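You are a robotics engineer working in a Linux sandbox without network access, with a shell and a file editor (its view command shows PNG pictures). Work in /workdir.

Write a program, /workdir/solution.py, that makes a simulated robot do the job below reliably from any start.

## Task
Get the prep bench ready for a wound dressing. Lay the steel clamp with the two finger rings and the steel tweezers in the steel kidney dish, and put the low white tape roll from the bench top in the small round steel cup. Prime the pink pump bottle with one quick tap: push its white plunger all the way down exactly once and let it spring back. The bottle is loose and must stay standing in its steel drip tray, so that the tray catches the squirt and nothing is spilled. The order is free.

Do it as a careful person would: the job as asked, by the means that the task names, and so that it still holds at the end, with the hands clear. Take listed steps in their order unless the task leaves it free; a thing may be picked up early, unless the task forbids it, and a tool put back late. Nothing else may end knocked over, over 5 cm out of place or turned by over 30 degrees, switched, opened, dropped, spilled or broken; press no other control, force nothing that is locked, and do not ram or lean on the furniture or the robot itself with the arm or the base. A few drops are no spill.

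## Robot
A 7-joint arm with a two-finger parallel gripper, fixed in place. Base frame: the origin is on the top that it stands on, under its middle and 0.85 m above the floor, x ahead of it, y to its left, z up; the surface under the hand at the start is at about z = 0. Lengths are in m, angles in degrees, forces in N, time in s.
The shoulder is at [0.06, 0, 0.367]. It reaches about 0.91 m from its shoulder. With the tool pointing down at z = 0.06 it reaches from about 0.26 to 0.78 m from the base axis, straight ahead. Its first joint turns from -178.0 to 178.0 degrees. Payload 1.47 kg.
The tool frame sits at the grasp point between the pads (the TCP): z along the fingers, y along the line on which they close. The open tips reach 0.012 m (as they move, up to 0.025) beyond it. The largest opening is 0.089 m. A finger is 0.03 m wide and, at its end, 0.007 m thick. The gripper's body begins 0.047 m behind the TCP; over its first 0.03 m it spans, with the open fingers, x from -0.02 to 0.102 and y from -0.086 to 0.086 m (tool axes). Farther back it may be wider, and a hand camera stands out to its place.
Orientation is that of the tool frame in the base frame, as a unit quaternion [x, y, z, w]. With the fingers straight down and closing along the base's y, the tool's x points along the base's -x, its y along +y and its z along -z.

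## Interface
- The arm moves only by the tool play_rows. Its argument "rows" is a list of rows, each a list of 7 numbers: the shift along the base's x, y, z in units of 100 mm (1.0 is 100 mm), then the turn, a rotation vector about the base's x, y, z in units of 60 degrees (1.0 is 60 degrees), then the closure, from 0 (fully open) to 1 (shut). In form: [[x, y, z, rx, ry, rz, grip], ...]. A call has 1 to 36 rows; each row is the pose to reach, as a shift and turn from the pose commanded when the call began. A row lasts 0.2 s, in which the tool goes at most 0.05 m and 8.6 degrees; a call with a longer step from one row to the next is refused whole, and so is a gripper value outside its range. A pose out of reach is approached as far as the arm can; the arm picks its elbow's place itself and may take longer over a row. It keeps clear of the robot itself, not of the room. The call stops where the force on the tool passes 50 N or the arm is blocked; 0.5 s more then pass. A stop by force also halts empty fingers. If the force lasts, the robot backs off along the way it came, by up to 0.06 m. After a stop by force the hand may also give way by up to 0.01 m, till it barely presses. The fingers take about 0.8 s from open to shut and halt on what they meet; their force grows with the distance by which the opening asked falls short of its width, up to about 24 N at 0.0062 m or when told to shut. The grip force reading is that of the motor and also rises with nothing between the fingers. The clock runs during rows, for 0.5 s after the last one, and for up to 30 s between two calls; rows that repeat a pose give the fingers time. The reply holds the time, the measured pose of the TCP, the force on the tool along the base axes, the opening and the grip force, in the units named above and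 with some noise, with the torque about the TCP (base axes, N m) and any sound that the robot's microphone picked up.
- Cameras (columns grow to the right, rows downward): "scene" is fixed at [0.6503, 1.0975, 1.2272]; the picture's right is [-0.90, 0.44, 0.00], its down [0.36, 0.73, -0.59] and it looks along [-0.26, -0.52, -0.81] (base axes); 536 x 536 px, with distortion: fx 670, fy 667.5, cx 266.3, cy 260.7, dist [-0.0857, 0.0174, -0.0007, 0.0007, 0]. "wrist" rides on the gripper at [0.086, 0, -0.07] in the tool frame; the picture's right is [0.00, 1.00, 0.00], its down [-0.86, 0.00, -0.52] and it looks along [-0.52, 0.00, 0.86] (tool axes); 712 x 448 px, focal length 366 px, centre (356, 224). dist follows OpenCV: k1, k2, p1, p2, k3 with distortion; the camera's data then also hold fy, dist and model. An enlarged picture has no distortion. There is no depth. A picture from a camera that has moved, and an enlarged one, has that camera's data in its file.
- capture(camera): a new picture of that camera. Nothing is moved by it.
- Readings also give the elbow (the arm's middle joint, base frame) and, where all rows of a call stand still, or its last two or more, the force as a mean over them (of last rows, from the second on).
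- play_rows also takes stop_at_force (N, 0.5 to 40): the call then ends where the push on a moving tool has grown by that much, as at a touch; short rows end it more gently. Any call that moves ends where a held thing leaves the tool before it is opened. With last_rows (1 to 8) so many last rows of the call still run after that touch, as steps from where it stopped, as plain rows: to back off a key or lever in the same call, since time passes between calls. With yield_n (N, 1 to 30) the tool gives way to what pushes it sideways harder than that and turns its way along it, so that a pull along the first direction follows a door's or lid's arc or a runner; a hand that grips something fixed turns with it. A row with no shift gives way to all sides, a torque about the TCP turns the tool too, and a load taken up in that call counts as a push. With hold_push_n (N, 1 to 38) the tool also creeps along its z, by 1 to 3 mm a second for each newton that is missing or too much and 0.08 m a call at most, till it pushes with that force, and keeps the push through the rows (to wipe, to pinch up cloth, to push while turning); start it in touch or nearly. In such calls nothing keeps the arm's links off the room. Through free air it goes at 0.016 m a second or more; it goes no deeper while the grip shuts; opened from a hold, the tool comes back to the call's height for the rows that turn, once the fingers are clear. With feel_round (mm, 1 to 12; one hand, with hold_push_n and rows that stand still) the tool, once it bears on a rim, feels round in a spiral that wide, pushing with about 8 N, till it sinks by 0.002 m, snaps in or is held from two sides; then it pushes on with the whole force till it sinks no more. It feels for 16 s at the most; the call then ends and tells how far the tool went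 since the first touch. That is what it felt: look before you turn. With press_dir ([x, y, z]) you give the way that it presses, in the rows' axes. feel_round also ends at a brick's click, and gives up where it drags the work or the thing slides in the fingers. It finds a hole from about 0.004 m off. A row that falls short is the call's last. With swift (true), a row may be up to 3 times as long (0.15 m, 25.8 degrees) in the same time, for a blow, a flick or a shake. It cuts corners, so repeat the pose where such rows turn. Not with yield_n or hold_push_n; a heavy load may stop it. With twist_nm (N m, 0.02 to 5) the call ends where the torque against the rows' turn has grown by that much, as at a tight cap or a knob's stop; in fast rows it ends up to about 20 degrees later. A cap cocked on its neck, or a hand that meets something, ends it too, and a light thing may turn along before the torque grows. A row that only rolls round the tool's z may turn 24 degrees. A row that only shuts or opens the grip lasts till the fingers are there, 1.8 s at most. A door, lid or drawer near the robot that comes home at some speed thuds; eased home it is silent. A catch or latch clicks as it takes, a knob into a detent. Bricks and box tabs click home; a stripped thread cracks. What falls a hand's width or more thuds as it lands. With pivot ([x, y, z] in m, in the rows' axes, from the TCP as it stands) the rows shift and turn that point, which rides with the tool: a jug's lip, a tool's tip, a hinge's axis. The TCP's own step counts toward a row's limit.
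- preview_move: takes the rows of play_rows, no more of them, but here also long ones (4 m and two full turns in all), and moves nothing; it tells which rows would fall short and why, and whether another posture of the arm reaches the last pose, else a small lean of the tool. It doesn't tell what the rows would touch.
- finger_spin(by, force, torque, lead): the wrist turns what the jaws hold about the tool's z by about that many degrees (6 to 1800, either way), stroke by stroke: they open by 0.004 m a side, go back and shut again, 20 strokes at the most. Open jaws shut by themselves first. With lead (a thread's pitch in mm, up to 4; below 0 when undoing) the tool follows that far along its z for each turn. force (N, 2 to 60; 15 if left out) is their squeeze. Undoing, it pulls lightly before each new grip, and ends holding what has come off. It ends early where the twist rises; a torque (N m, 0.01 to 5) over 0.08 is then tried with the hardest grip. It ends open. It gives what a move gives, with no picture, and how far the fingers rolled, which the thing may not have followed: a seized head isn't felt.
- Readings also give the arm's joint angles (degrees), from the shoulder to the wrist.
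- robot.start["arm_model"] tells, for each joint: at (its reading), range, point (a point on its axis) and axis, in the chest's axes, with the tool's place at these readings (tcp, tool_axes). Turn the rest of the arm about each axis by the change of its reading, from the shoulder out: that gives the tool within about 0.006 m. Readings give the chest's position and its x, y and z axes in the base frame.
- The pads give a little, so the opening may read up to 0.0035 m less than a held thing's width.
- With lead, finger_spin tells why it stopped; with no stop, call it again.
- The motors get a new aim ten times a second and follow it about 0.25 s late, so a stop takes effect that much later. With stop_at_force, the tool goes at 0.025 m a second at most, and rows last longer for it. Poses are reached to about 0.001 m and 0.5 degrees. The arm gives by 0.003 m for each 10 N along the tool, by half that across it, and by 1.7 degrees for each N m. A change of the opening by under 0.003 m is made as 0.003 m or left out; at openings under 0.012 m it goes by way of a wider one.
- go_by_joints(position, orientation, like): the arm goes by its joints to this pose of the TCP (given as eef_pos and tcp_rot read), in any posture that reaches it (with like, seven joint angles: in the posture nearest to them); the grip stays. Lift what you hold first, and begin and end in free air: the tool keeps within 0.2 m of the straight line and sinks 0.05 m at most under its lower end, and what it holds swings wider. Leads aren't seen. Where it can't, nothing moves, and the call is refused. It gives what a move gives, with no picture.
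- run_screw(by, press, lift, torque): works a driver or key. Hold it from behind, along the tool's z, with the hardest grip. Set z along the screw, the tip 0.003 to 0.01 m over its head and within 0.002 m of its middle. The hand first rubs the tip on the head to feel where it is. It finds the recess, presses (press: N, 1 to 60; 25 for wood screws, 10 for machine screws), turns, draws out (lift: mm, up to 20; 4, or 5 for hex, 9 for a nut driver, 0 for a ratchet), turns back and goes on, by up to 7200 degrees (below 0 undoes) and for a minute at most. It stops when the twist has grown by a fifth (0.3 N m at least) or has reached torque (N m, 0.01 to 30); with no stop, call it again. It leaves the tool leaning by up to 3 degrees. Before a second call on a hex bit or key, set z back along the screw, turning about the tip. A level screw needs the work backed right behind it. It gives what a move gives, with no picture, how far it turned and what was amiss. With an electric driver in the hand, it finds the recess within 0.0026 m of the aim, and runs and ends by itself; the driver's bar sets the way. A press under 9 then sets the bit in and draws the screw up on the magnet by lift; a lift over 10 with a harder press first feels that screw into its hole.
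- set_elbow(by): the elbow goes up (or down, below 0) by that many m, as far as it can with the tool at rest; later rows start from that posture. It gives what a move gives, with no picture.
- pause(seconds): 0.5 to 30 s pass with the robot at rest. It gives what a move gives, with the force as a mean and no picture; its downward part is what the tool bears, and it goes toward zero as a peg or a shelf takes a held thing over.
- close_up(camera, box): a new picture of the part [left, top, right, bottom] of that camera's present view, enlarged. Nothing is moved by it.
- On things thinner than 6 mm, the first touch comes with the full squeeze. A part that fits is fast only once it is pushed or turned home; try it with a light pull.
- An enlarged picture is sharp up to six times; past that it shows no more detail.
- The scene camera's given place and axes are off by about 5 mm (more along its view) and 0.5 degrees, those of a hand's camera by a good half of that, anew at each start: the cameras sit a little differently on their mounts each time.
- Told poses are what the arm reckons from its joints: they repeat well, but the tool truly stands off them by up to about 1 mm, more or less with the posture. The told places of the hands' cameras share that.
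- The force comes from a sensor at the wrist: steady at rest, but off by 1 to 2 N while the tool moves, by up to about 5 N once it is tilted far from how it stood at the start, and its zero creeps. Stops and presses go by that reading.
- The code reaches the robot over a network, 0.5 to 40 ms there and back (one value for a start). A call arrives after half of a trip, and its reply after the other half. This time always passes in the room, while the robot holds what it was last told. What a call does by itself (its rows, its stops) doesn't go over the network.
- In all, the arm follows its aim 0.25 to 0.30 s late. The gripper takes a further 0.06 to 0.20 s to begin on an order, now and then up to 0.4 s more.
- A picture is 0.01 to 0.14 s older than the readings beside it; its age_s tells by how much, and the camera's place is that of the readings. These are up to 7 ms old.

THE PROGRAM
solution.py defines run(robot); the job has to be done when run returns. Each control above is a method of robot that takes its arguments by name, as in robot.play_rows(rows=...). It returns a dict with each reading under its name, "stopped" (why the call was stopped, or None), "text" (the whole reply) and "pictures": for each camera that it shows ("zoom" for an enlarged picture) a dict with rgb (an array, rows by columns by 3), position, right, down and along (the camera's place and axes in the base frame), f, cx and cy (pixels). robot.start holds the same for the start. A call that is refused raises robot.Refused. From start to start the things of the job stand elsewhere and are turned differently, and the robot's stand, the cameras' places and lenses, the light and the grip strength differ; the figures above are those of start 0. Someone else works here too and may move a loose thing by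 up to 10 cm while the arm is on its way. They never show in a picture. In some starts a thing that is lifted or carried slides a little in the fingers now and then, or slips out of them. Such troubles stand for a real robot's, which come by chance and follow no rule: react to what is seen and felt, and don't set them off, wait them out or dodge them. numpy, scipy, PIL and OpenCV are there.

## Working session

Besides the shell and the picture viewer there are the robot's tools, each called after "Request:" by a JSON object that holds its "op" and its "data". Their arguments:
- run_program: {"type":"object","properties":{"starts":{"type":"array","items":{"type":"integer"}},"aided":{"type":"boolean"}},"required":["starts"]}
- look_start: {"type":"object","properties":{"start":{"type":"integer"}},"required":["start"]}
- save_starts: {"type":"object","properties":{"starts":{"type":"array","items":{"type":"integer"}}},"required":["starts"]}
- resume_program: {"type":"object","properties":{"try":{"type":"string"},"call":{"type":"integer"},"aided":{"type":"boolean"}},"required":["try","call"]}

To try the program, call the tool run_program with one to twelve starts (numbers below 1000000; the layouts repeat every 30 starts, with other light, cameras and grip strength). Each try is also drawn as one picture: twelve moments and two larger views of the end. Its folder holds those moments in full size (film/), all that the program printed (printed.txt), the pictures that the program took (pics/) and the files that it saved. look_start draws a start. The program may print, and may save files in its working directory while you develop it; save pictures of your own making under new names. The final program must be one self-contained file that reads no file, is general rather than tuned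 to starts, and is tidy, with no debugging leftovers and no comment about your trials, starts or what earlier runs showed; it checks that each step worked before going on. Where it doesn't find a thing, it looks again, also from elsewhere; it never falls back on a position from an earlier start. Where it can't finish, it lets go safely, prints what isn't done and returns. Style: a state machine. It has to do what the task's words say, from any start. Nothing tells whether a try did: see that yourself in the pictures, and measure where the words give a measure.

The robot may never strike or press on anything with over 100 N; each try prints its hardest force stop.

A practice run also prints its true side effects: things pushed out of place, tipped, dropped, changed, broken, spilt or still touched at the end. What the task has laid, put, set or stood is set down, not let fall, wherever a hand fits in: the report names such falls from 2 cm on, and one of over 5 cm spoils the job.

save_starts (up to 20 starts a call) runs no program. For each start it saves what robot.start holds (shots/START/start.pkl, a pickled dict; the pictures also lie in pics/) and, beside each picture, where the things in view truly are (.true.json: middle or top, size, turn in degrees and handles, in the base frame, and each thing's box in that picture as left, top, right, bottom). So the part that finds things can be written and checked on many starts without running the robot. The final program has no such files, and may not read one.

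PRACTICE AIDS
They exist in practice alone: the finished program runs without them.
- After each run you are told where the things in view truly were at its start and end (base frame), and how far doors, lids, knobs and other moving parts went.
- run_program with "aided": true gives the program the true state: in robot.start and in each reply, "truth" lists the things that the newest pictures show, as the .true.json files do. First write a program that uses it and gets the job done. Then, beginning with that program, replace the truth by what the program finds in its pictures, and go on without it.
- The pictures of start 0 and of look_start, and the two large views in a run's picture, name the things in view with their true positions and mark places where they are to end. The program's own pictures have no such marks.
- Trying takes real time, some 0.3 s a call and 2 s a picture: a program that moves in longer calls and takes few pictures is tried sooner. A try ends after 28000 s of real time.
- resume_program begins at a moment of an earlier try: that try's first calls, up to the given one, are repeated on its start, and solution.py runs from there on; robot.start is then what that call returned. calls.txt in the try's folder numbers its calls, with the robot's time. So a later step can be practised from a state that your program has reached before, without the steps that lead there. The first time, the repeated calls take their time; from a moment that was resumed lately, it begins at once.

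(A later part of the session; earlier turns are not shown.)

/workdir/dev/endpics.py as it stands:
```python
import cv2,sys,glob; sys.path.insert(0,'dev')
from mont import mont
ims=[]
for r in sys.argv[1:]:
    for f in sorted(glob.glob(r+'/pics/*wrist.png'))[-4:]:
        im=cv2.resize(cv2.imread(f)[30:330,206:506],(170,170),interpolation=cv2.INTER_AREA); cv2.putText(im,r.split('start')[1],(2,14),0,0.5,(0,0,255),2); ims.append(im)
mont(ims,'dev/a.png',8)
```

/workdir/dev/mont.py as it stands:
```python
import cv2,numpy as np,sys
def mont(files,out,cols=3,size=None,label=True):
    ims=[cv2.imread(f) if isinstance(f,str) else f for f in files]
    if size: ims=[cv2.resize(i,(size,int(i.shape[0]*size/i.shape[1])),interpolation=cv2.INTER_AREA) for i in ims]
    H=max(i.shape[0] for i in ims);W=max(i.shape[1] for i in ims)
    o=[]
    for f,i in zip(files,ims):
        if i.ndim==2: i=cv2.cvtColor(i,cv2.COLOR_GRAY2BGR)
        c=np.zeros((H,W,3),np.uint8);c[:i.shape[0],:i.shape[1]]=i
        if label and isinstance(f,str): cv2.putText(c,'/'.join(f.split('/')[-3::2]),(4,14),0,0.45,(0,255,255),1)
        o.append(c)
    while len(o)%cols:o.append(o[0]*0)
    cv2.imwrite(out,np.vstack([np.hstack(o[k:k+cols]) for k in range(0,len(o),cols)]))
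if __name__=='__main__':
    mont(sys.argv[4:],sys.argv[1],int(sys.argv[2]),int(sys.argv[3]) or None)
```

View /workdir/dev/a.png

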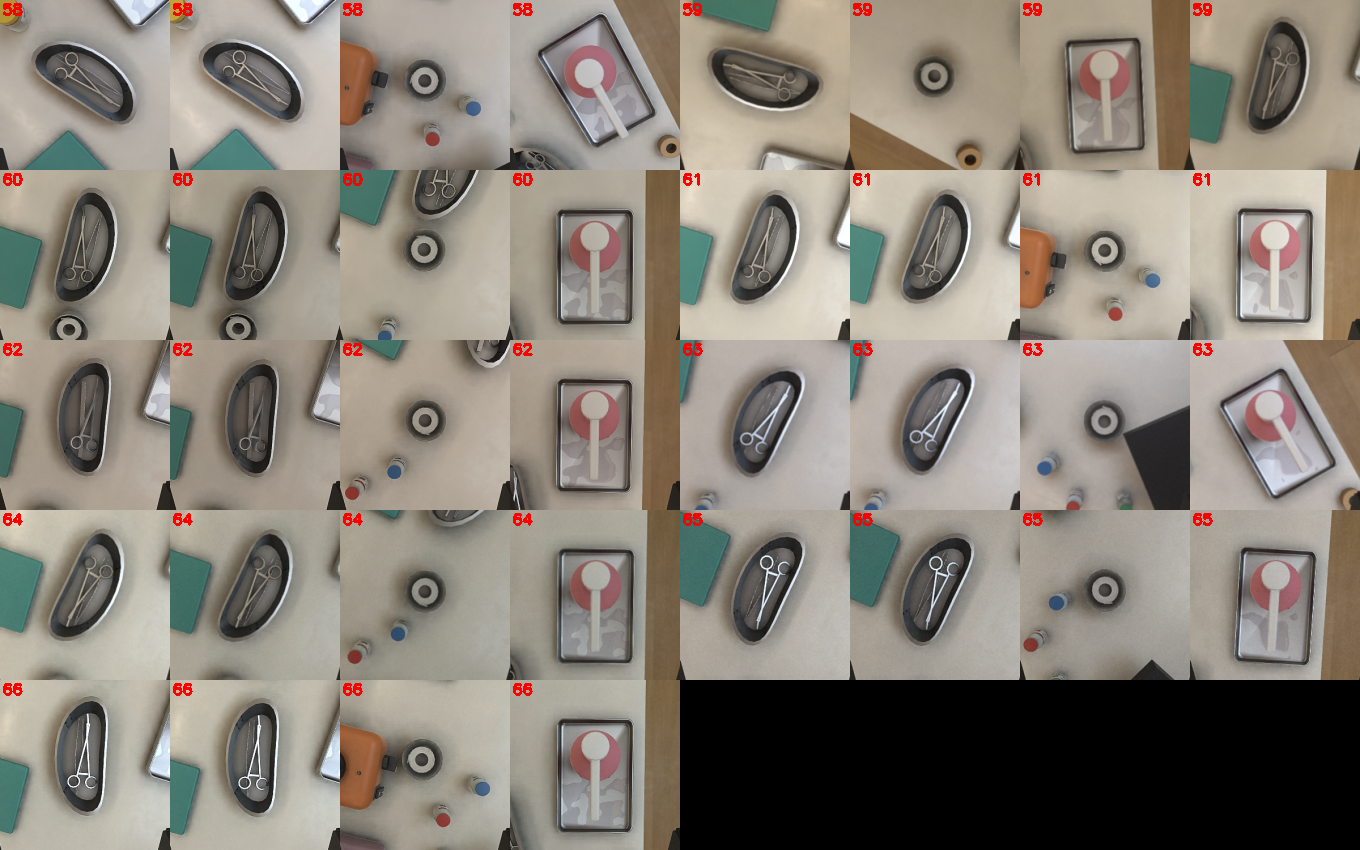

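View /workdir/dev/b.png

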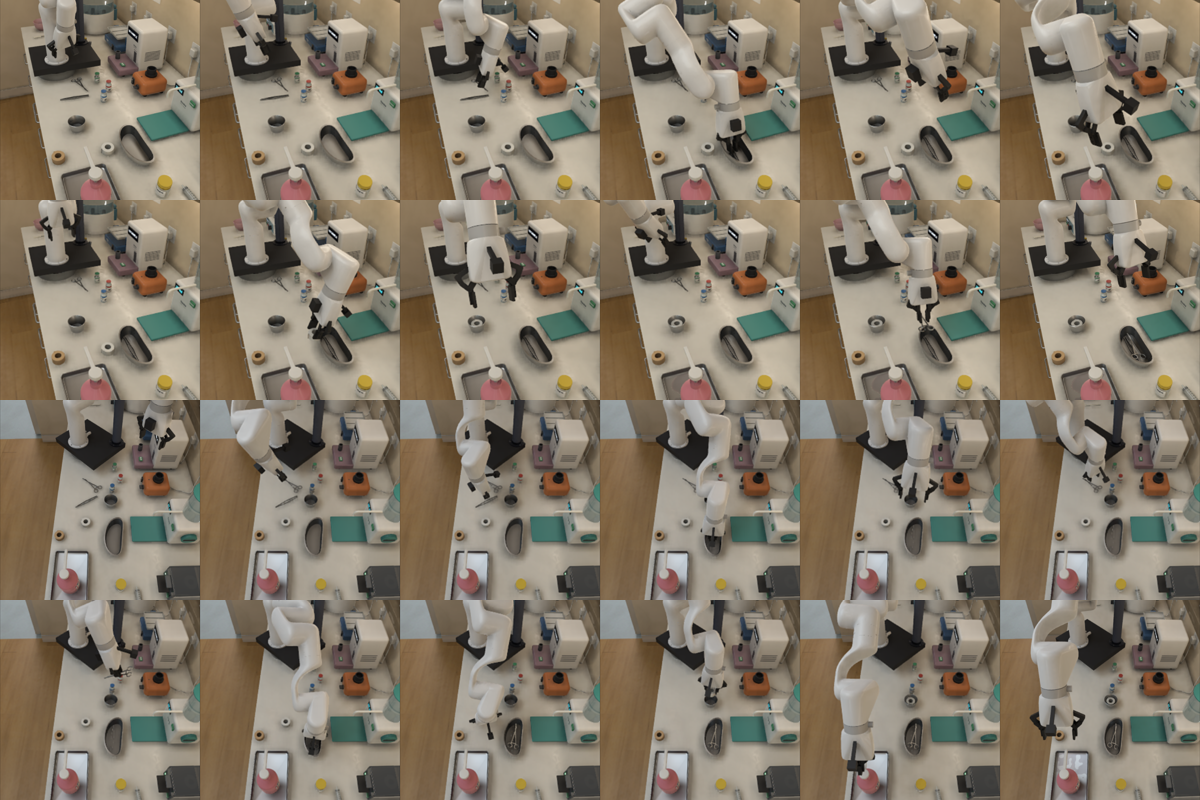

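Request:
{"op": "run_program", "data": {"starts": [68,69,70,71,72,73,74,75,106,77]}}

```text
start 68: the program ran to its end; ended at 231 s after 166 calls; force stops 0; side effects: none; picture: runs/029_start68/film.png
truly, at the start (base frame, m): artery clamp middle [0.381, 0.463, 0.003], turned -141.0 degrees; steel kidney dish middle [0.355, 0.593, 0.019], turned 47.0 degrees; dressing forceps middle [0.465, 0.323, 0.004], turned 146.0 degrees; white surgical tape middle [0.32, 0.227, 0.013], turned -102.0 degrees; steel gallipot middle [0.256, 0.297, 0.021], turned 22.0 degrees; skin antiseptic pump head middle [0.623, 0.566, 0.188], slid to -0.0 (shut 0.0, open 0.018)
truly, at the end (base frame, m): artery clamp middle [0.346, 0.597, 0.012], turned -142.0 degrees; steel kidney dish middle [0.36, 0.595, 0.019], turned 46.0 degrees; dressing forceps middle [0.362, 0.592, 0.007], turned 46.0 degrees; white surgical tape middle [0.255, 0.297, 0.017], turned -109.0 degrees; steel gallipot middle [0.256, 0.297, 0.021], turned 22.0 degrees; skin antiseptic pump head middle [0.623, 0.567, 0.188], slid to -0.0 (shut 0.0, open 0.018); skin antiseptic pump middle [0.636, 0.58, 0.082], turned -45.0 degrees; steel instrument tray middle [0.615, 0.559, 0.012], turned 45.0 degrees; beige surgical tape middle [0.523, 0.368, 0.013], turned -45.0 degrees; specimen pot cap middle [0.488, 0.743, 0.063], turned 45.0 degrees; specimen pot middle [0.488, 0.743, 0.033], turned 45.0 degrees; dermatoscope button middle [0.592, 0.864, 0.1], slid to -0.0 (shut 0.0, open 0.004); dermatoscope middle [0.579, 0.877, 0.089], turned 45.0 degrees
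truly, parts that move: skin antiseptic pump head slides from 0 (shut) to 18 (open) mm: -0 at the start, -0 to 5.2 on the way, -0 at the end; dosing pump start key slides from 0 (shut) to 4 (open) mm: -0 at the start, -0 to -0 on the way, -0 at the end; saline tank lid turns from 0 (shut) to 105 (open) degrees: -0 at the start, -0 to -0 on the way, -0 at the end; dermatoscope button slides from 0 (shut) to 4 (open) mm: -0 at the start, -0 to -0 on the way, -0 at the end; top dressing drawer slides from 0 (shut) to 400 (open) mm: 0 at the start, 0 to 0 on the way, 0 at the end; top drug drawer slides from 0 (shut) to 400 (open) mm: 0 at the start, 0 to 0 on the way, 0 at the end; label print key slides from 0 (shut) to 4 (open) mm: -0 at the start, -0 to -0 on the way, -0 at the end; dosing pump volume dial turns from 0 (shut) to 240 (open) degrees: 0 at the start, 0 to 0 on the way, 0 at the end
Done: lay the tweezers in the kidney dish.
Done: lay the clamp in the kidney dish.
Done: put the white tape roll in the steel cup.
Done: prime the pump bottle.

start 69: the program ran to its end; ended at 251 s after 170 calls; force stops 0; side effects: none; picture: runs/029_start69/film.png
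truly, at the start (base frame, m): artery clamp middle [0.175, 0.105, 0.003], turned 40.0 degrees; steel kidney dish middle [0.389, 0.602, 0.019], turned 69.0 degrees; dressing forceps middle [0.137, 0.255, 0.004], turned -157.0 degrees; white surgical tape middle [0.343, 0.427, 0.013], turned -67.0 degrees; steel gallipot middle [0.301, 0.318, 0.021], turned 142.0 degrees; skin antiseptic pump head middle [0.623, 0.566, 0.188], slid to -0.0 (shut 0.0, open 0.018); chlorhexidine bottle middle [-0.018, 0.691, 0.595], turned 42.0 degrees; electrode box middle [-0.111, 0.612, 0.585], turned 44.0 degrees; formalin pot middle [-0.188, 0.514, 0.554], turned 58.0 degrees; hand rub bottle middle [0.05, 0.779, 0.61], turned 56.0 degrees; saline tank lid middle [0.058, 0.782, 0.323], turned to -0.0 degrees (shut 0.0, open 105.0); one percent lidocaine vial middle [0.134, 0.361, 0.03], turned 55.0 degrees; vortex speed dial middle [0.019, 0.479, 0.046], turned to 0.0 degrees (shut 0.0, open 200.0)
truly, at the end (base frame, m): artery clamp middle [0.382, 0.594, 0.013], turned -117.0 degrees; steel kidney dish middle [0.394, 0.602, 0.019], turned 68.0 degrees; dressing forceps middle [0.397, 0.599, 0.007], turned 68.0 degrees; skin antiseptic pump head middle [0.623, 0.567, 0.188], slid to -0.0 (shut 0.0, open 0.018); skin antiseptic pump middle [0.636, 0.58, 0.082], turned -45.0 degrees; steel instrument tray middle [0.615, 0.559, 0.012], turned 45.0 degrees; specimen pot cap middle [0.488, 0.743, 0.063], turned 45.0 degrees; beige surgical tape middle [0.523, 0.368, 0.013], turned -45.0 degrees; specimen pot middle [0.488, 0.743, 0.033], turned 45.0 degrees; dermatoscope button middle [0.592, 0.864, 0.1], slid to -0.0 (shut 0.0, open 0.004); dermatoscope middle [0.579, 0.877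, 0.089], turned 45.0 degrees
truly, parts that move: skin antiseptic pump head slides from 0 (shut) to 18 (open) mm: -0 at the start, -0 to 10.1 on the way, -0 at the end; saline tank lid turns from 0 (shut) to 105 (open) degrees: -0 at the start, -0 to -0 on the way, -0 at the end; vortex speed dial turns from 0 (shut) to 200 (open) degrees: 0 at the start, 0 to 0 on the way, 0 at the end; dosing pump start key slides from 0 (shut) to 4 (open) mm: -0 at the start, -0 to -0 on the way, -0 at the end; dermatoscope button slides from 0 (shut) to 4 (open) mm: -0 at the start, -0 to -0 on the way, -0 at the end; vortex mixer switch turns from -7 (shut) to 7 (open) degrees: -7 at the start, -7 to -7 on the way, -7 at the end; analyser run key slides from 0 (shut) to 4 (open) mm: -0 at the start, -0 to -0 on the way, -0 at the end; top drug drawer slides from 0 (shut) to 400 (open) mm: 0 at the start, 0 to 0 on the way, 0 at the end
Done: lay the tweezers in the kidney dish.
Done: lay the clamp in the kidney dish.
Done: put the white tape roll in the steel cup.
Done: prime the pump bottle.

start 70: the program ran to its end; ended at 240 s after 163 calls; force stops 1, the hardest at 50 N; side effects: none; picture: runs/029_start70/film.png
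truly, at the start (base frame, m): artery clamp middle [0.218, 0.356, 0.003], turned 113.0 degrees; steel kidney dish middle [0.332, 0.638, 0.019], turned -138.0 degrees; dressing forceps middle [0.387, 0.369, 0.004], turned -135.0 degrees; white surgical tape middle [0.343, 0.494, 0.013], turned -71.0 degrees; steel gallipot middle [0.232, 0.504, 0.021], turned -130.0 degrees; skin antiseptic pump head middle [0.587, 0.602, 0.188], slid to -0.0 (shut 0.0, open 0.018); formalin pot middle [-0.223, 0.549, 0.554], turned 58.0 degrees; formalin pot middle [-0.286, 0.487, 0.554], turned 37.0 degrees; electrode box middle [-0.146, 0.647, 0.585], turned 44.0 degrees; formalin pot middle [-0.344, 0.426, 0.554], turned 38.0 degrees; chlorhexidine bottle middle [-0.053, 0.726, 0.595], turned 42.0 degrees; blood count analyser middle [-0.272, 0.414, 0.125], turned 45.0 degrees; vortex mixer switch middle [-0.058, 0.479, 0.046], turned to -7.0 degrees (shut -7.0, open 7.0); analyser run key middle [-0.173, 0.378, 0.055], slid to -0.0 (shut 0.0, open 0.004); vortex speed dial middle [-0.017, 0.514, 0.046], turned to 0.0 degrees (shut 0.0, open 200.0); vortex mixer middle [-0.089, 0.555, 0.062], turned 45.0 degrees
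truly, at the end (base frame, m): artery clamp middle [0.328, 0.625, 0.013], turned -134.0 degrees; steel kidney dish middle [0.33, 0.639, 0.019], turned -139.0 degrees; dressing forceps middle [0.328, 0.643, 0.007], turned -139.0 degrees; white surgical tape middle [0.233, 0.504, 0.017], turned -109.0 degrees; steel gallipot middle [0.232, 0.504, 0.021], turned -130.0 degrees; skin antiseptic pump head middle [0.587, 0.602, 0.188], slid to -0.0 (shut 0.0, open 0.018); skin antiseptic pump middle [0.601, 0.615, 0.082], turned -45.0 degrees; steel instrument tray middle [0.58, 0.594, 0.012], turned 45.0 degrees; beige surgical tape middle [0.488, 0.403, 0.013], turned -45.0 degrees; specimen pot cap middle [0.452, 0.778, 0.063], turned 45.0 degrees; specimen pot middle [0.452, 0.778, 0.033], turned 45.0 degrees; dermatoscope button middle [0.557, 0.9, 0.1], slid to -0.0 (shut 0.0, open 0.004)
truly, parts that move: skin antiseptic pump head slides from 0 (shut) to 18 (open) mm: -0 at the start, -0 to 3.2 on the way, -0 at the end; vortex mixer switch turns from -7 (shut) to 7 (open) degrees: -7 at the start, -7 to -7 on the way, -7 at the end; analyser run key slides from 0 (shut) to 4 (open) mm: -0 at the start, -0 to -0 on the way, -0 at the end; vortex speed dial turns from 0 (shut) to 200 (open) degrees: 0 at the start, 0 to 0 on the way, 0 at the end; dosing pump start key slides from 0 (shut) to 4 (open) mm: -0 at the start, -0 to -0 on the way, -0 at the end; saline tank lid turns from 0 (shut) to 105 (open) degrees: -0 at the start, -0 to -0 on the way, -0 at the end; dermatoscope button slides from 0 (shut) to 4 (open) mm: -0 at the start, -0 to -0 on the way, -0 at the end; top dressing drawer slides from 0 (shut) to 400 (open) mm: 0 at the start, 0 to 0 on the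 way, 0 at the end
Done: lay the tweezers in the kidney dish.
Done: lay the clamp in the kidney dish.
Done: put the white tape roll in the steel cup.
Done: prime the pump bottle.

start 71: the program ran to its end; ended at 237 s after 167 calls; force stops 0; side effects: none; picture: runs/029_start71/film.png
truly, at the start (base frame, m): artery clamp middle [0.189, 0.189, 0.003], turned -35.0 degrees; steel kidney dish middle [0.268, 0.5, 0.019], turned 51.0 degrees; dressing forceps middle [0.427, 0.272, 0.004], turned -139.0 degrees; white surgical tape middle [0.405, 0.473, 0.013], turned -81.0 degrees; steel gallipot middle [0.083, 0.563, 0.021], turned -44.0 degrees; skin antiseptic pump head middle [0.623, 0.566, 0.188], slid to -0.0 (shut 0.0, open 0.018); one percent lidocaine vial middle [0.134, 0.361, 0.03], turned 55.0 degrees; two percent lidocaine vial middle [0.049, 0.347, 0.03], turned 35.0 degrees; cefazolin vial middle [0.007, 0.262, 0.029], turned 45.0 degrees; vortex speed dial middle [0.019, 0.479, 0.046], turned to 0.0 degrees (shut 0.0, open 200.0); vortex mixer switch middle [-0.022, 0.444, 0.046], turned to -7.0 degrees (shut -7.0, open 7.0)
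truly, at the end (base frame, m): artery clamp middle [0.272, 0.508, 0.013], turned 53.0 degrees; steel kidney dish middle [0.271, 0.496, 0.019], turned 52.0 degrees; dressing forceps middle [0.273, 0.492, 0.007], turned -130.0 degrees; white surgical tape middle [0.083, 0.563, 0.017], turned 164.0 degrees; steel gallipot middle [0.084, 0.563, 0.021], turned -44.0 degrees; skin antiseptic pump head middle [0.623, 0.567, 0.188], slid to -0.0 (shut 0.0, open 0.018); skin antiseptic pump middle [0.636, 0.58, 0.082], turned -45.0 degrees; steel instrument tray middle [0.615, 0.559, 0.012], turned 45.0 degrees; specimen pot cap middle [0.488, 0.743, 0.063], turned 45.0 degrees; beige surgical tape middle [0.523, 0.368, 0.013], turned -45.0 degrees; specimen pot middle [0.488, 0.743, 0.033], turned 45.0 degrees; dermatoscope middle [0.579, 0.877, 0.089], turned 45.0 degrees
truly, parts that move: skin antiseptic pump head slides from 0 (shut) to 18 (open) mm: -0 at the start, -0 to 9.3 on the way, -0 at the end; vortex speed dial turns from 0 (shut) to 200 (open) degrees: 0 at the start, 0 to 0 on the way, 0 at the end; vortex mixer switch turns from -7 (shut) to 7 (open) degrees: -7 at the start, -7 to -7 on the way, -7 at the end; dosing pump start key slides from 0 (shut) to 4 (open) mm: -0 at the start, -0 to -0 on the way, -0 at the end; saline tank lid turns from 0 (shut) to 105 (open) degrees: -0 at the start, -0 to -0 on the way, -0 at the end; top drug drawer slides from 0 (shut) to 400 (open) mm: 0 at the start, 0 to 0 on the way, 0 at the end; dosing pump volume dial turns from 0 (shut) to 240 (open) degrees: 0 at the start, 0 to 0 on the way, 0 at the end; analyser run key slides from 0 (shut) to 4 (open) mm: -0 at the start, -0 to -0 on the way, -0 at the end
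Done: lay the tweezers in the kidney dish.
Done: lay the clamp in the kidney dish.
Done: put the white tape roll in the steel cup.
Done: prime the pump bottle.

start 72: the program ran to its end; ended at 256 s after 178 calls; force stops 0; side effects: none; picture: runs/029_start72/film.png
truly, at the start (base frame, m): artery clamp middle [0.212, -0.051, 0.003], turned 169.0 degrees; steel kidney dish middle [0.6, -0.313, 0.019], turned 121.0 degrees; dressing forceps middle [0.329, -0.315, 0.004], turned -104.0 degrees; white surgical tape middle [0.228, -0.28, 0.013], turned -21.0 degrees; steel gallipot middle [0.479, -0.151, 0.021], turned 20.0 degrees; skin antiseptic pump head middle [0.566, -0.552, 0.188], slid to -0.0 (shut 0.0, open 0.018); electrode box middle [0.612, 0.181, 0.585], turned -46.0 degrees; formalin pot middle [0.514, 0.259, 0.554], turned -32.0 degrees; chlorhexidine bottle middle [0.691, 0.089, 0.595], turned -48.0 degrees; saline tank lid middle [0.782, 0.013, 0.323], turned to -0.0 degrees (shut 0.0, open 105.0); vortex speed dial middle [0.479, 0.052, 0.046], turned to 0.0 degrees (shut 0.0, open 200.0); vortex mixer switch middle [0.444, 0.093, 0.046], turned to -7.0 degrees (shut -7.0, open 7.0); two percent lidocaine vial middle [0.346, 0.021, 0.03], turned -55.0 degrees; one percent lidocaine vial middle [0.361, -0.064, 0.03], turned -35.0 degrees; vortex mixer middle [0.52, 0.124, 0.062], turned -45.0 degrees; dosing pump volume dial middle [0.689, 0.06, 0.1], turned to 0.0 degrees (shut 0.0, open 240.0)
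truly, at the end (base frame, m): artery clamp middle [0.586, -0.309, 0.013], turned 128.0 degrees; steel kidney dish middle [0.601, -0.314, 0.019], turned 121.0 degrees; dressing forceps middle [0.605, -0.313, 0.007], turned 121.0 degrees; white surgical tape middle [0.478, -0.151, 0.017], turned -15.0 degrees; steel gallipot middle [0.479, -0.151, 0.021], turned 20.0 degrees; skin antiseptic pump head middle [0.566, -0.552, 0.188], slid to -0.0 (shut 0.0, open 0.018); skin antiseptic pump middle [0.58, -0.566, 0.082], turned -135.0 degrees; steel instrument tray middle [0.559, -0.544, 0.012], turned -45.0 degrees; specimen pot cap middle [0.743, -0.417, 0.063], turned -45.0 degrees; specimen pot middle [0.743, -0.417, 0.033], turned -45.0 degrees; dermatoscope button middle [0.864, -0.522, 0.1], slid to -0.0 (shut 0.0, open 0.004); beige surgical tape middle [0.368, -0.452, 0.013], turned -135.0 degrees; dermatoscope middle [0.877, -0.509, 0.089], turned -45.0 degrees
truly, parts that move: skin antiseptic pump head slides from 0 (shut) to 18 (open) mm: -0 at the start, -0 to 9.9 on the way, -0 at the end; saline tank lid turns from 0 (shut) to 105 (open) degrees: -0 at the start, -0 to -0 on the way, -0 at the end; vortex speed dial turns from 0 (shut) to 200 (open) degrees: 0 at the start, 0 to 0 on the way, 0 at the end; vortex mixer switch turns from -7 (shut) to 7 (open) degrees: -7 at the start, -7 to -7 on the way, -7 at the end; dosing pump volume dial turns from 0 (shut) to 240 (open) degrees: 0 at the start, 0 to 0 on the way, 0 at the end; dosing pump start key slides from 0 (shut) to 4 (open) mm: -0 at the start, -0 to -0 on the way, -0 at the end; dermatoscope button slides from 0 (shut) to 4 (open) mm: -0 at the start, -0 to -0 on the way, -0 at the end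; top dressing drawer slides from 0 (shut) to 400 (open) mm: 0 at the start, 0 to 0 on the way, 0 at the end
Done: lay the tweezers in the kidney dish.
Done: lay the clamp in the kidney dish.
Done: put the white tape roll in the steel cup.
Done: prime the pump bottle.

start 73: the program ran to its end; ended at 256 s after 161 calls; force stops 0; side effects: none; picture: runs/029_start73/film.png
truly, at the start (base frame, m): artery clamp middle [0.197, -0.006, 0.003], turned -119.0 degrees; steel kidney dish middle [0.728, 0.255, 0.019], turned 96.0 degrees; dressing forceps middle [0.389, 0.098, 0.004], turned -33.0 degrees; white surgical tape middle [0.364, 0.015, 0.013], turned -84.0 degrees; steel gallipot middle [0.312, 0.314, 0.021], turned -49.0 degrees; skin antiseptic pump head middle [0.791, 0.01, 0.188], slid to -0.0 (shut 0.0, open 0.018); saline tank lid middle [0.544, 0.562, 0.323], turned to -0.0 degrees (shut 0.0, open 105.0); vortex speed dial middle [0.302, 0.375, 0.046], turned to 0.0 degrees (shut 0.0, open 200.0); vortex mixer switch middle [0.248, 0.379, 0.046], turned to -7.0 degrees (shut -7.0, open 7.0); dosing pump volume dial middle [0.445, 0.53, 0.1], turned to 0.0 degrees (shut 0.0, open 240.0); vortex mixer middle [0.28, 0.455, 0.062], turned 0.0 degrees; dosing pump start key middle [0.595, 0.465, 0.14], slid to -0.0 (shut 0.0, open 0.004)
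truly, at the end (base frame, m): artery clamp middle [0.719, 0.261, 0.012], turned 106.0 degrees; steel kidney dish middle [0.732, 0.254, 0.019], turned 97.0 degrees; dressing forceps middle [0.737, 0.254, 0.007], turned -84.0 degrees; white surgical tape middle [0.312, 0.313, 0.017], turned -42.0 degrees; steel gallipot middle [0.312, 0.314, 0.021], turned -49.0 degrees; skin antiseptic pump head middle [0.791, 0.01, 0.188], slid to -0.0 (shut 0.0, open 0.018); skin antiseptic pump middle [0.81, 0.01, 0.082], turned -90.0 degrees; steel instrument tray middle [0.78, 0.01, 0.012], turned 0.0 degrees; specimen pot cap middle [0.82, 0.23, 0.063], turned 0.0 degrees; specimen pot middle [0.82, 0.23, 0.033], turned 0.0 degrees; dermatoscope button middle [0.98, 0.242, 0.1], slid to -0.0 (shut 0.0, open 0.004); beige surgical tape middle [0.58, -0.06, 0.013], turned -90.0 degrees; dermatoscope middle [0.98, 0.26, 0.089], turned 0.0 degrees
truly, parts that move: skin antiseptic pump head slides from 0 (shut) to 18 (open) mm: -0 at the start, -0 to 10.4 on the way, -0 at the end; saline tank lid turns from 0 (shut) to 105 (open) degrees: -0 at the start, -0 to -0 on the way, -0 at the end; vortex speed dial turns from 0 (shut) to 200 (open) degrees: 0 at the start, 0 to 0 on the way, 0 at the end; vortex mixer switch turns from -7 (shut) to 7 (open) degrees: -7 at the start, -7 to -7 on the way, -7 at the end; dosing pump volume dial turns from 0 (shut) to 240 (open) degrees: 0 at the start, 0 to 0 on the way, 0 at the end; dosing pump start key slides from 0 (shut) to 4 (open) mm: -0 at the start, -0 to -0 on the way, -0 at the end; dermatoscope button slides from 0 (shut) to 4 (open) mm: -0 at the start, -0 to -0 on the way, -0 at the end; label print key slides from 0 (shut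) to 4 (open) mm: -0 at the start, -0 to -0 on the way, -0 at the end
Done: lay the tweezers in the kidney dish.
Done: lay the clamp in the kidney dish.
Done: put the white tape roll in the steel cup.
Done: prime the pump bottle.

start 74: the program ran to its end; ended at 233 s after 166 calls; force stops 0; side effects: none; picture: runs/029_start74/film.png
truly, at the start (base frame, m): artery clamp middle [0.257, 0.206, 0.003], turned -171.0 degrees; steel kidney dish middle [0.297, 0.519, 0.019], turned -136.0 degrees; dressing forceps middle [0.368, 0.306, 0.004], turned 8.0 degrees; white surgical tape middle [0.317, 0.404, 0.013], turned -2.0 degrees; steel gallipot middle [0.153, 0.378, 0.021], turned 49.0 degrees; skin antiseptic pump head middle [0.552, 0.566, 0.188], slid to -0.0 (shut 0.0, open 0.018)
truly, at the end (base frame, m): artery clamp middle [0.296, 0.51, 0.012], turned -128.0 degrees; steel kidney dish middle [0.291, 0.525, 0.019], turned -137.0 degrees; dressing forceps middle [0.287, 0.527, 0.007], turned -136.0 degrees; white surgical tape middle [0.153, 0.379, 0.017], turned -7.0 degrees; steel gallipot middle [0.153, 0.378, 0.021], turned 49.0 degrees; skin antiseptic pump head middle [0.552, 0.567, 0.188], slid to -0.0 (shut 0.0, open 0.018); skin antiseptic pump middle [0.566, 0.58, 0.082], turned -45.0 degrees; steel instrument tray middle [0.544, 0.559, 0.012], turned 45.0 degrees; specimen pot cap middle [0.417, 0.743, 0.063], turned 45.0 degrees; beige surgical tape middle [0.452, 0.368, 0.013], turned -45.0 degrees; specimen pot middle [0.417, 0.743, 0.033], turned 45.0 degrees
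truly, parts that move: skin antiseptic pump head slides from 0 (shut) to 18 (open) mm: -0 at the start, -0 to 10.7 on the way, -0 at the end; top dressing drawer slides from 0 (shut) to 400 (open) mm: 0 at the start, 0 to 0 on the way, 0 at the end; top drug drawer slides from 0 (shut) to 400 (open) mm: 0 at the start, 0 to 0 on the way, 0 at the end; vortex speed dial turns from 0 (shut) to 200 (open) degrees: 0 at the start, 0 to 0 on the way, 0 at the end; vortex mixer switch turns from -7 (shut) to 7 (open) degrees: -7 at the start, -7 to -7 on the way, -7 at the end; middle drug drawer slides from 0 (shut) to 400 (open) mm: 0 at the start, 0 to 0 on the way, 0 at the end; dermatoscope button slides from 0 (shut) to 4 (open) mm: -0 at the start, -0 to -0 on the way, -0 at the end; analyser run key slides from 0 (shut) to 4 (open) mm: -0 at the start, -0 to -0 on the way, -0 at the end
Done: lay the tweezers in the kidney dish.
Done: lay the clamp in the kidney dish.
Done: put the white tape roll in the steel cup.
Done: prime the pump bottle.

start 75: the program ran to its end; ended at 594 s after 466 calls; force stops 0; side effects: none; picture: runs/029_start75/film.png
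truly, at the start (base frame, m): artery clamp middle [0.816, 0.82, 0.003], turned 172.0 degrees; steel kidney dish middle [0.531, 0.446, 0.019], turned -73.0 degrees; dressing forceps middle [0.738, 0.765, 0.004], turned 143.0 degrees; white surgical tape middle [0.657, 0.709, 0.013], turned 155.0 degrees; steel gallipot middle [0.774, 0.45, 0.021], turned 167.0 degrees; skin antiseptic pump head middle [0.296, 0.353, 0.188], slid to -0.0 (shut 0.0, open 0.018); skin antiseptic pump middle [0.283, 0.339, 0.082], turned 135.0 degrees; steel instrument tray middle [0.304, 0.361, 0.012], turned -135.0 degrees
truly, at the end (base frame, m): artery clamp middle [0.816, 0.82, 0.003], turned 172.0 degrees; steel kidney dish middle [0.531, 0.446, 0.019], turned -73.0 degrees; dressing forceps middle [0.738, 0.765, 0.004], turned 143.0 degrees; white surgical tape middle [0.657, 0.709, 0.013], turned 155.0 degrees; steel gallipot middle [0.774, 0.45, 0.021], turned 167.0 degrees; skin antiseptic pump head middle [0.296, 0.353, 0.188], slid to -0.0 (shut 0.0, open 0.018); skin antiseptic pump middle [0.283, 0.339, 0.082], turned 135.0 degrees; steel instrument tray middle [0.304, 0.361, 0.012], turned -135.0 degrees; specimen pot cap middle [0.431, 0.177, 0.063], turned -135.0 degrees; dermatoscope button middle [0.327, 0.055, 0.1], slid to -0.0 (shut 0.0, open 0.004); specimen pot middle [0.431, 0.177, 0.033], turned -135.0 degrees; dermatoscope middle [0.339, 0.042, 0.089], turned -135.0 degrees; beige surgical tape middle [0.396, 0.552, 0.013], turned 135.0 degrees
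truly, parts that move: skin antiseptic pump head slides from 0 (shut) to 18 (open) mm: -0 at the start, -0 to 18 on the way, -0 at the end; dosing pump start key slides from 0 (shut) to 4 (open) mm: -0 at the start, -0 to -0 on the way, -0 at the end; saline tank lid turns from 0 (shut) to 105 (open) degrees: -0 at the start, -0 to -0 on the way, -0 at the end; vortex speed dial turns from 0 (shut) to 200 (open) degrees: 0 at the start, 0 to 0 on the way, 0 at the end; vortex mixer switch turns from -7 (shut) to 7 (open) degrees: -7 at the start, -7 to -7 on the way, -7 at the end; dosing pump volume dial turns from 0 (shut) to 240 (open) degrees: 0 at the start, 0 to 0 on the way, 0 at the end; dermatoscope button slides from 0 (shut) to 4 (open) mm: -0 at the start, -0 to -0 on the way, -0 at the end; top dressing drawer slides from 0 (shut) to 400 (open) mm: 0 at the start, 0 to 0 on the way, 0 at the end
NOT done: lay the tweezers in the kidney dish; the place is out of reach, or there is no clear way to it.
NOT done: lay the clamp in the kidney dish; the place is out of reach, or there is no clear way to it.
NOT done: put the white tape roll in the steel cup; the place is out of reach, or there is no clear way to it.
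Done: prime the pump bottle.

start 106: the program ran to its end; ended at 267 s after 189 calls; force stops 0; side effects: none; picture: runs/029_start106/film.png
truly, at the start (base frame, m): artery clamp middle [0.112, 0.151, 0.003], turned 113.0 degrees; steel kidney dish middle [0.351, 0.555, 0.019], turned -104.0 degrees; dressing forceps middle [0.341, 0.289, 0.004], turned 107.0 degrees; white surgical tape middle [0.215, 0.334, 0.013], turned -55.0 degrees; steel gallipot middle [0.208, 0.443, 0.021], turned 57.0 degrees; skin antiseptic pump head middle [0.587, 0.531, 0.188], slid to -0.0 (shut 0.0, open 0.018)
truly, at the end (base frame, m): artery clamp middle [0.364, 0.561, 0.012], turned 67.0 degrees; steel kidney dish middle [0.349, 0.556, 0.019], turned -103.0 degrees; dressing forceps middle [0.345, 0.559, 0.007], turned 75.0 degrees; white surgical tape middle [0.208, 0.442, 0.017], turned 39.0 degrees; steel gallipot middle [0.208, 0.443, 0.021], turned 57.0 degrees; skin antiseptic pump head middle [0.588, 0.531, 0.188], slid to -0.0 (shut 0.0, open 0.018); skin antiseptic pump middle [0.601, 0.545, 0.082], turned -45.0 degrees; steel instrument tray middle [0.58, 0.524, 0.012], turned 45.0 degrees; specimen pot cap middle [0.452, 0.707, 0.063], turned 45.0 degrees; beige surgical tape middle [0.488, 0.333, 0.013], turned -45.0 degrees; specimen pot middle [0.452, 0.707, 0.033], turned 45.0 degrees; dermatoscope middle [0.544, 0.842, 0.089], turned 45.0 degrees
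truly, parts that move: skin antiseptic pump head slides from 0 (shut) to 18 (open) mm: -0 at the start, -0 to 6.1 on the way, -0 at the end; dosing pump start key slides from 0 (shut) to 4 (open) mm: -0 at the start, -0 to -0 on the way, -0 at the end; label printer lid turns from 0 (shut) to 100 (open) degrees: -0 at the start, -0 to -0 on the way, -0 at the end; vortex speed dial turns from 0 (shut) to 200 (open) degrees: 0 at the start, 0 to 0 on the way, 0 at the end; vortex mixer switch turns from -7 (shut) to 7 (open) degrees: -7 at the start, -7 to -7 on the way, -7 at the end; top drug drawer slides from 0 (shut) to 400 (open) mm: 0 at the start, 0 to 0 on the way, 0 at the end; analyser run key slides from 0 (shut) to 4 (open) mm: -0 at the start, -0 to -0 on the way, -0 at the end; label print key slides from 0 (shut) to 4 (open) mm: -0 at the start, -0 to -0 on the way, -0 at the end
Done: lay the tweezers in the kidney dish.
Done: lay the clamp in the kidney dish.
Done: put the white tape roll in the steel cup.
Done: prime the pump bottle.

start 77: the program ran to its end; ended at 256 s after 173 calls; force stops 0; side effects: none; picture: runs/029_start77/film.png
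truly, at the start (base frame, m): artery clamp middle [0.193, 0.214, 0.003], turned 33.0 degrees; steel kidney dish middle [0.284, 0.593, 0.019], turned 47.0 degrees; dressing forceps middle [0.097, 0.269, 0.004], turned -116.0 degrees; white surgical tape middle [0.318, 0.489, 0.013], turned 162.0 degrees; steel gallipot middle [-0.004, 0.431, 0.021], turned 57.0 degrees; skin antiseptic pump head middle [0.552, 0.566, 0.188], slid to -0.0 (shut 0.0, open 0.018)
truly, at the end (base frame, m): artery clamp middle [0.281, 0.599, 0.013], turned 52.0 degrees; steel kidney dish middle [0.28, 0.585, 0.019], turned 48.0 degrees; dressing forceps middle [0.282, 0.581, 0.007], turned 46.0 degrees; white surgical tape middle [-0.003, 0.431, 0.017], turned 169.0 degrees; steel gallipot middle [-0.004, 0.431, 0.021], turned 57.0 degrees; skin antiseptic pump head middle [0.552, 0.567, 0.188], slid to -0.0 (shut 0.0, open 0.018); skin antiseptic pump middle [0.566, 0.58, 0.082], turned -45.0 degrees; steel instrument tray middle [0.544, 0.559, 0.012], turned 45.0 degrees; specimen pot cap middle [0.417, 0.743, 0.063], turned 45.0 degrees; specimen pot middle [0.417, 0.743, 0.033], turned 45.0 degrees; beige surgical tape middle [0.452, 0.368, 0.013], turned -45.0 degrees; dermatoscope button middle [0.522, 0.864, 0.1], slid to -0.0 (shut 0.0, open 0.004); dermatoscope middle [0.509, 0.877, 0.089], turned 45.0 degrees
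truly, parts that move: skin antiseptic pump head slides from 0 (shut) to 18 (open) mm: -0 at the start, -0 to 9.7 on the way, -0 at the end; dosing pump start key slides from 0 (shut) to 4 (open) mm: -0 at the start, -0 to -0 on the way, -0 at the end; label printer lid turns from 0 (shut) to 100 (open) degrees: -0 at the start, -0 to -0 on the way, -0 at the end; label print key slides from 0 (shut) to 4 (open) mm: -0 at the start, -0 to -0 on the way, -0 at the end; vortex mixer switch turns from -7 (shut) to 7 (open) degrees: -7 at the start, -7 to -7 on the way, -7 at the end; vortex speed dial turns from 0 (shut) to 200 (open) degrees: 0 at the start, 0 to 0 on the way, 0 at the end; analyser run key slides from 0 (shut) to 4 (open) mm: -0 at the start, -0 to -0 on the way, -0 at the end; top drug drawer slides from 0 (shut) to 400 (open) mm: 0 at the start, 0 to 0 on the way, 0 at the end
Done: lay the tweezers in the kidney dish.
Done: lay the clamp in the kidney dish.
Done: put the white tape roll in the steel cup.
Done: prime the pump bottle.
```

```bash
cd /workdir && wc -l solution.py && ls runs | tail -15 && python3 dev/endpics.py runs/029_start{68,69,70,71,72,73,74,106,77} ; ls -la dev/a.png
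```

```text
1297 solution.py
028_start63
028_start64
028_start65
028_start66
028_start67
029_start106
029_start68
029_start69
029_start70
029_start71
029_start72
029_start73
029_start74
029_start75
029_start77
-rw-r--r-- 1 agent agent 1543240 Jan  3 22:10 dev/a.png
```

```bash
cd /workdir && for d in runs/029_*; do echo "== $d"; cat $d/printed.txt | tail -8; ls $d; done
```

```text
== runs/029_start106
Done: lay the tweezers in the kidney dish.
Done: lay the clamp in the kidney dish.
Done: put the white tape roll in the steel cup.
Done: prime the pump bottle.
calls.txt
film
film.png
pics
printed.txt
solution.py
== runs/029_start68
Done: lay the tweezers in the kidney dish.
Done: lay the clamp in the kidney dish.
Done: put the white tape roll in the steel cup.
Done: prime the pump bottle.
calls.txt
film
film.png
pics
printed.txt
solution.py
== runs/029_start69
Done: lay the tweezers in the kidney dish.
Done: lay the clamp in the kidney dish.
Done: put the white tape roll in the steel cup.
Done: prime the pump bottle.
calls.txt
film
film.png
pics
printed.txt
solution.py
== runs/029_start70
Done: lay the tweezers in the kidney dish.
Done: lay the clamp in the kidney dish.
Done: put the white tape roll in the steel cup.
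Done: prime the pump bottle.
calls.txt
film
film.png
pics
printed.txt
solution.py
== runs/029_start71
Done: lay the tweezers in the kidney dish.
Done: lay the clamp in the kidney dish.
Done: put the white tape roll in the steel cup.
Done: prime the pump bottle.
calls.txt
film
film.png
pics
printed.txt
solution.py
== runs/029_start72
Done: lay the tweezers in the kidney dish.
Done: lay the clamp in the kidney dish.
Done: put the white tape roll in the steel cup.
Done: prime the pump bottle.
calls.txt
film
film.png
pics
printed.txt
solution.py
== runs/029_start73
Done: lay the tweezers in the kidney dish.
Done: lay the clamp in the kidney dish.
Done: put the white tape roll in the steel cup.
Done: prime the pump bottle.
calls.txt
film
film.png
pics
printed.txt
solution.py
== runs/029_start74
Done: lay the tweezers in the kidney dish.
Done: lay the clamp in the kidney dish.
Done: put the white tape roll in the steel cup.
Done: prime the pump bottle.
calls.txt
film
film.png
pics
printed.txt
solution.py
== runs/029_start75
NOT done: lay the tweezers in the kidney dish; the place is out of reach, or there is no clear way to it.
NOT done: lay the clamp in the kidney dish; the place is out of reach, or there is no clear way to it.
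NOT done: put the white tape roll in the steel cup; the place is out of reach, or there is no clear way to it.
Done: prime the pump bottle.
calls.txt
film
film.png
pics
printed.txt
solution.py
== runs/029_start77
Done: lay the tweezers in the kidney dish.
Done: lay the clamp in the kidney dish.
Done: put the white tape roll in the steel cup.
Done: prime the pump bottle.
calls.txt
film
film.png
pics
printed.txt
solution.py
```

View /workdir/dev/a.png

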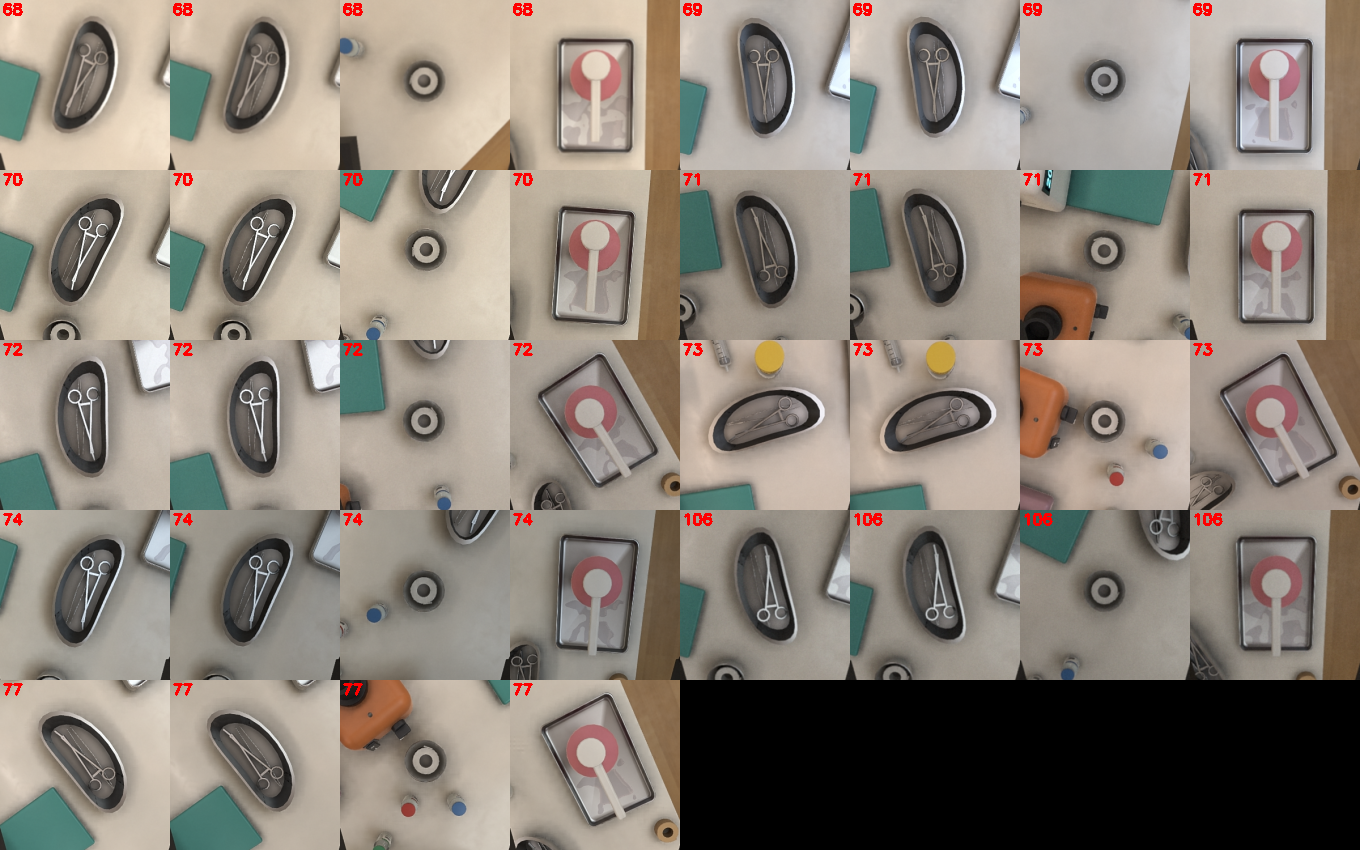

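```bash
cd /workdir && cat dev/endpics.py; for d in runs/027_* runs/028_* runs/029_*; do cmp -s $d/solution.py solution.py || echo "differs $d"; done; grep -nE "open\(|truth|imwrite|pickle|np\.(save|load)" solution.py
```

```text
import cv2,sys,glob; sys.path.insert(0,'dev')
from mont import mont
ims=[]
for r in sys.argv[1:]:
    for f in sorted(glob.glob(r+'/pics/*wrist.png'))[-4:]:
        im=cv2.resize(cv2.imread(f)[30:330,206:506],(170,170),interpolation=cv2.INTER_AREA); cv2.putText(im,r.split('start')[1],(2,14),0,0.5,(0,0,255),2); ims.append(im)
mont(ims,'dev/a.png',8)
```

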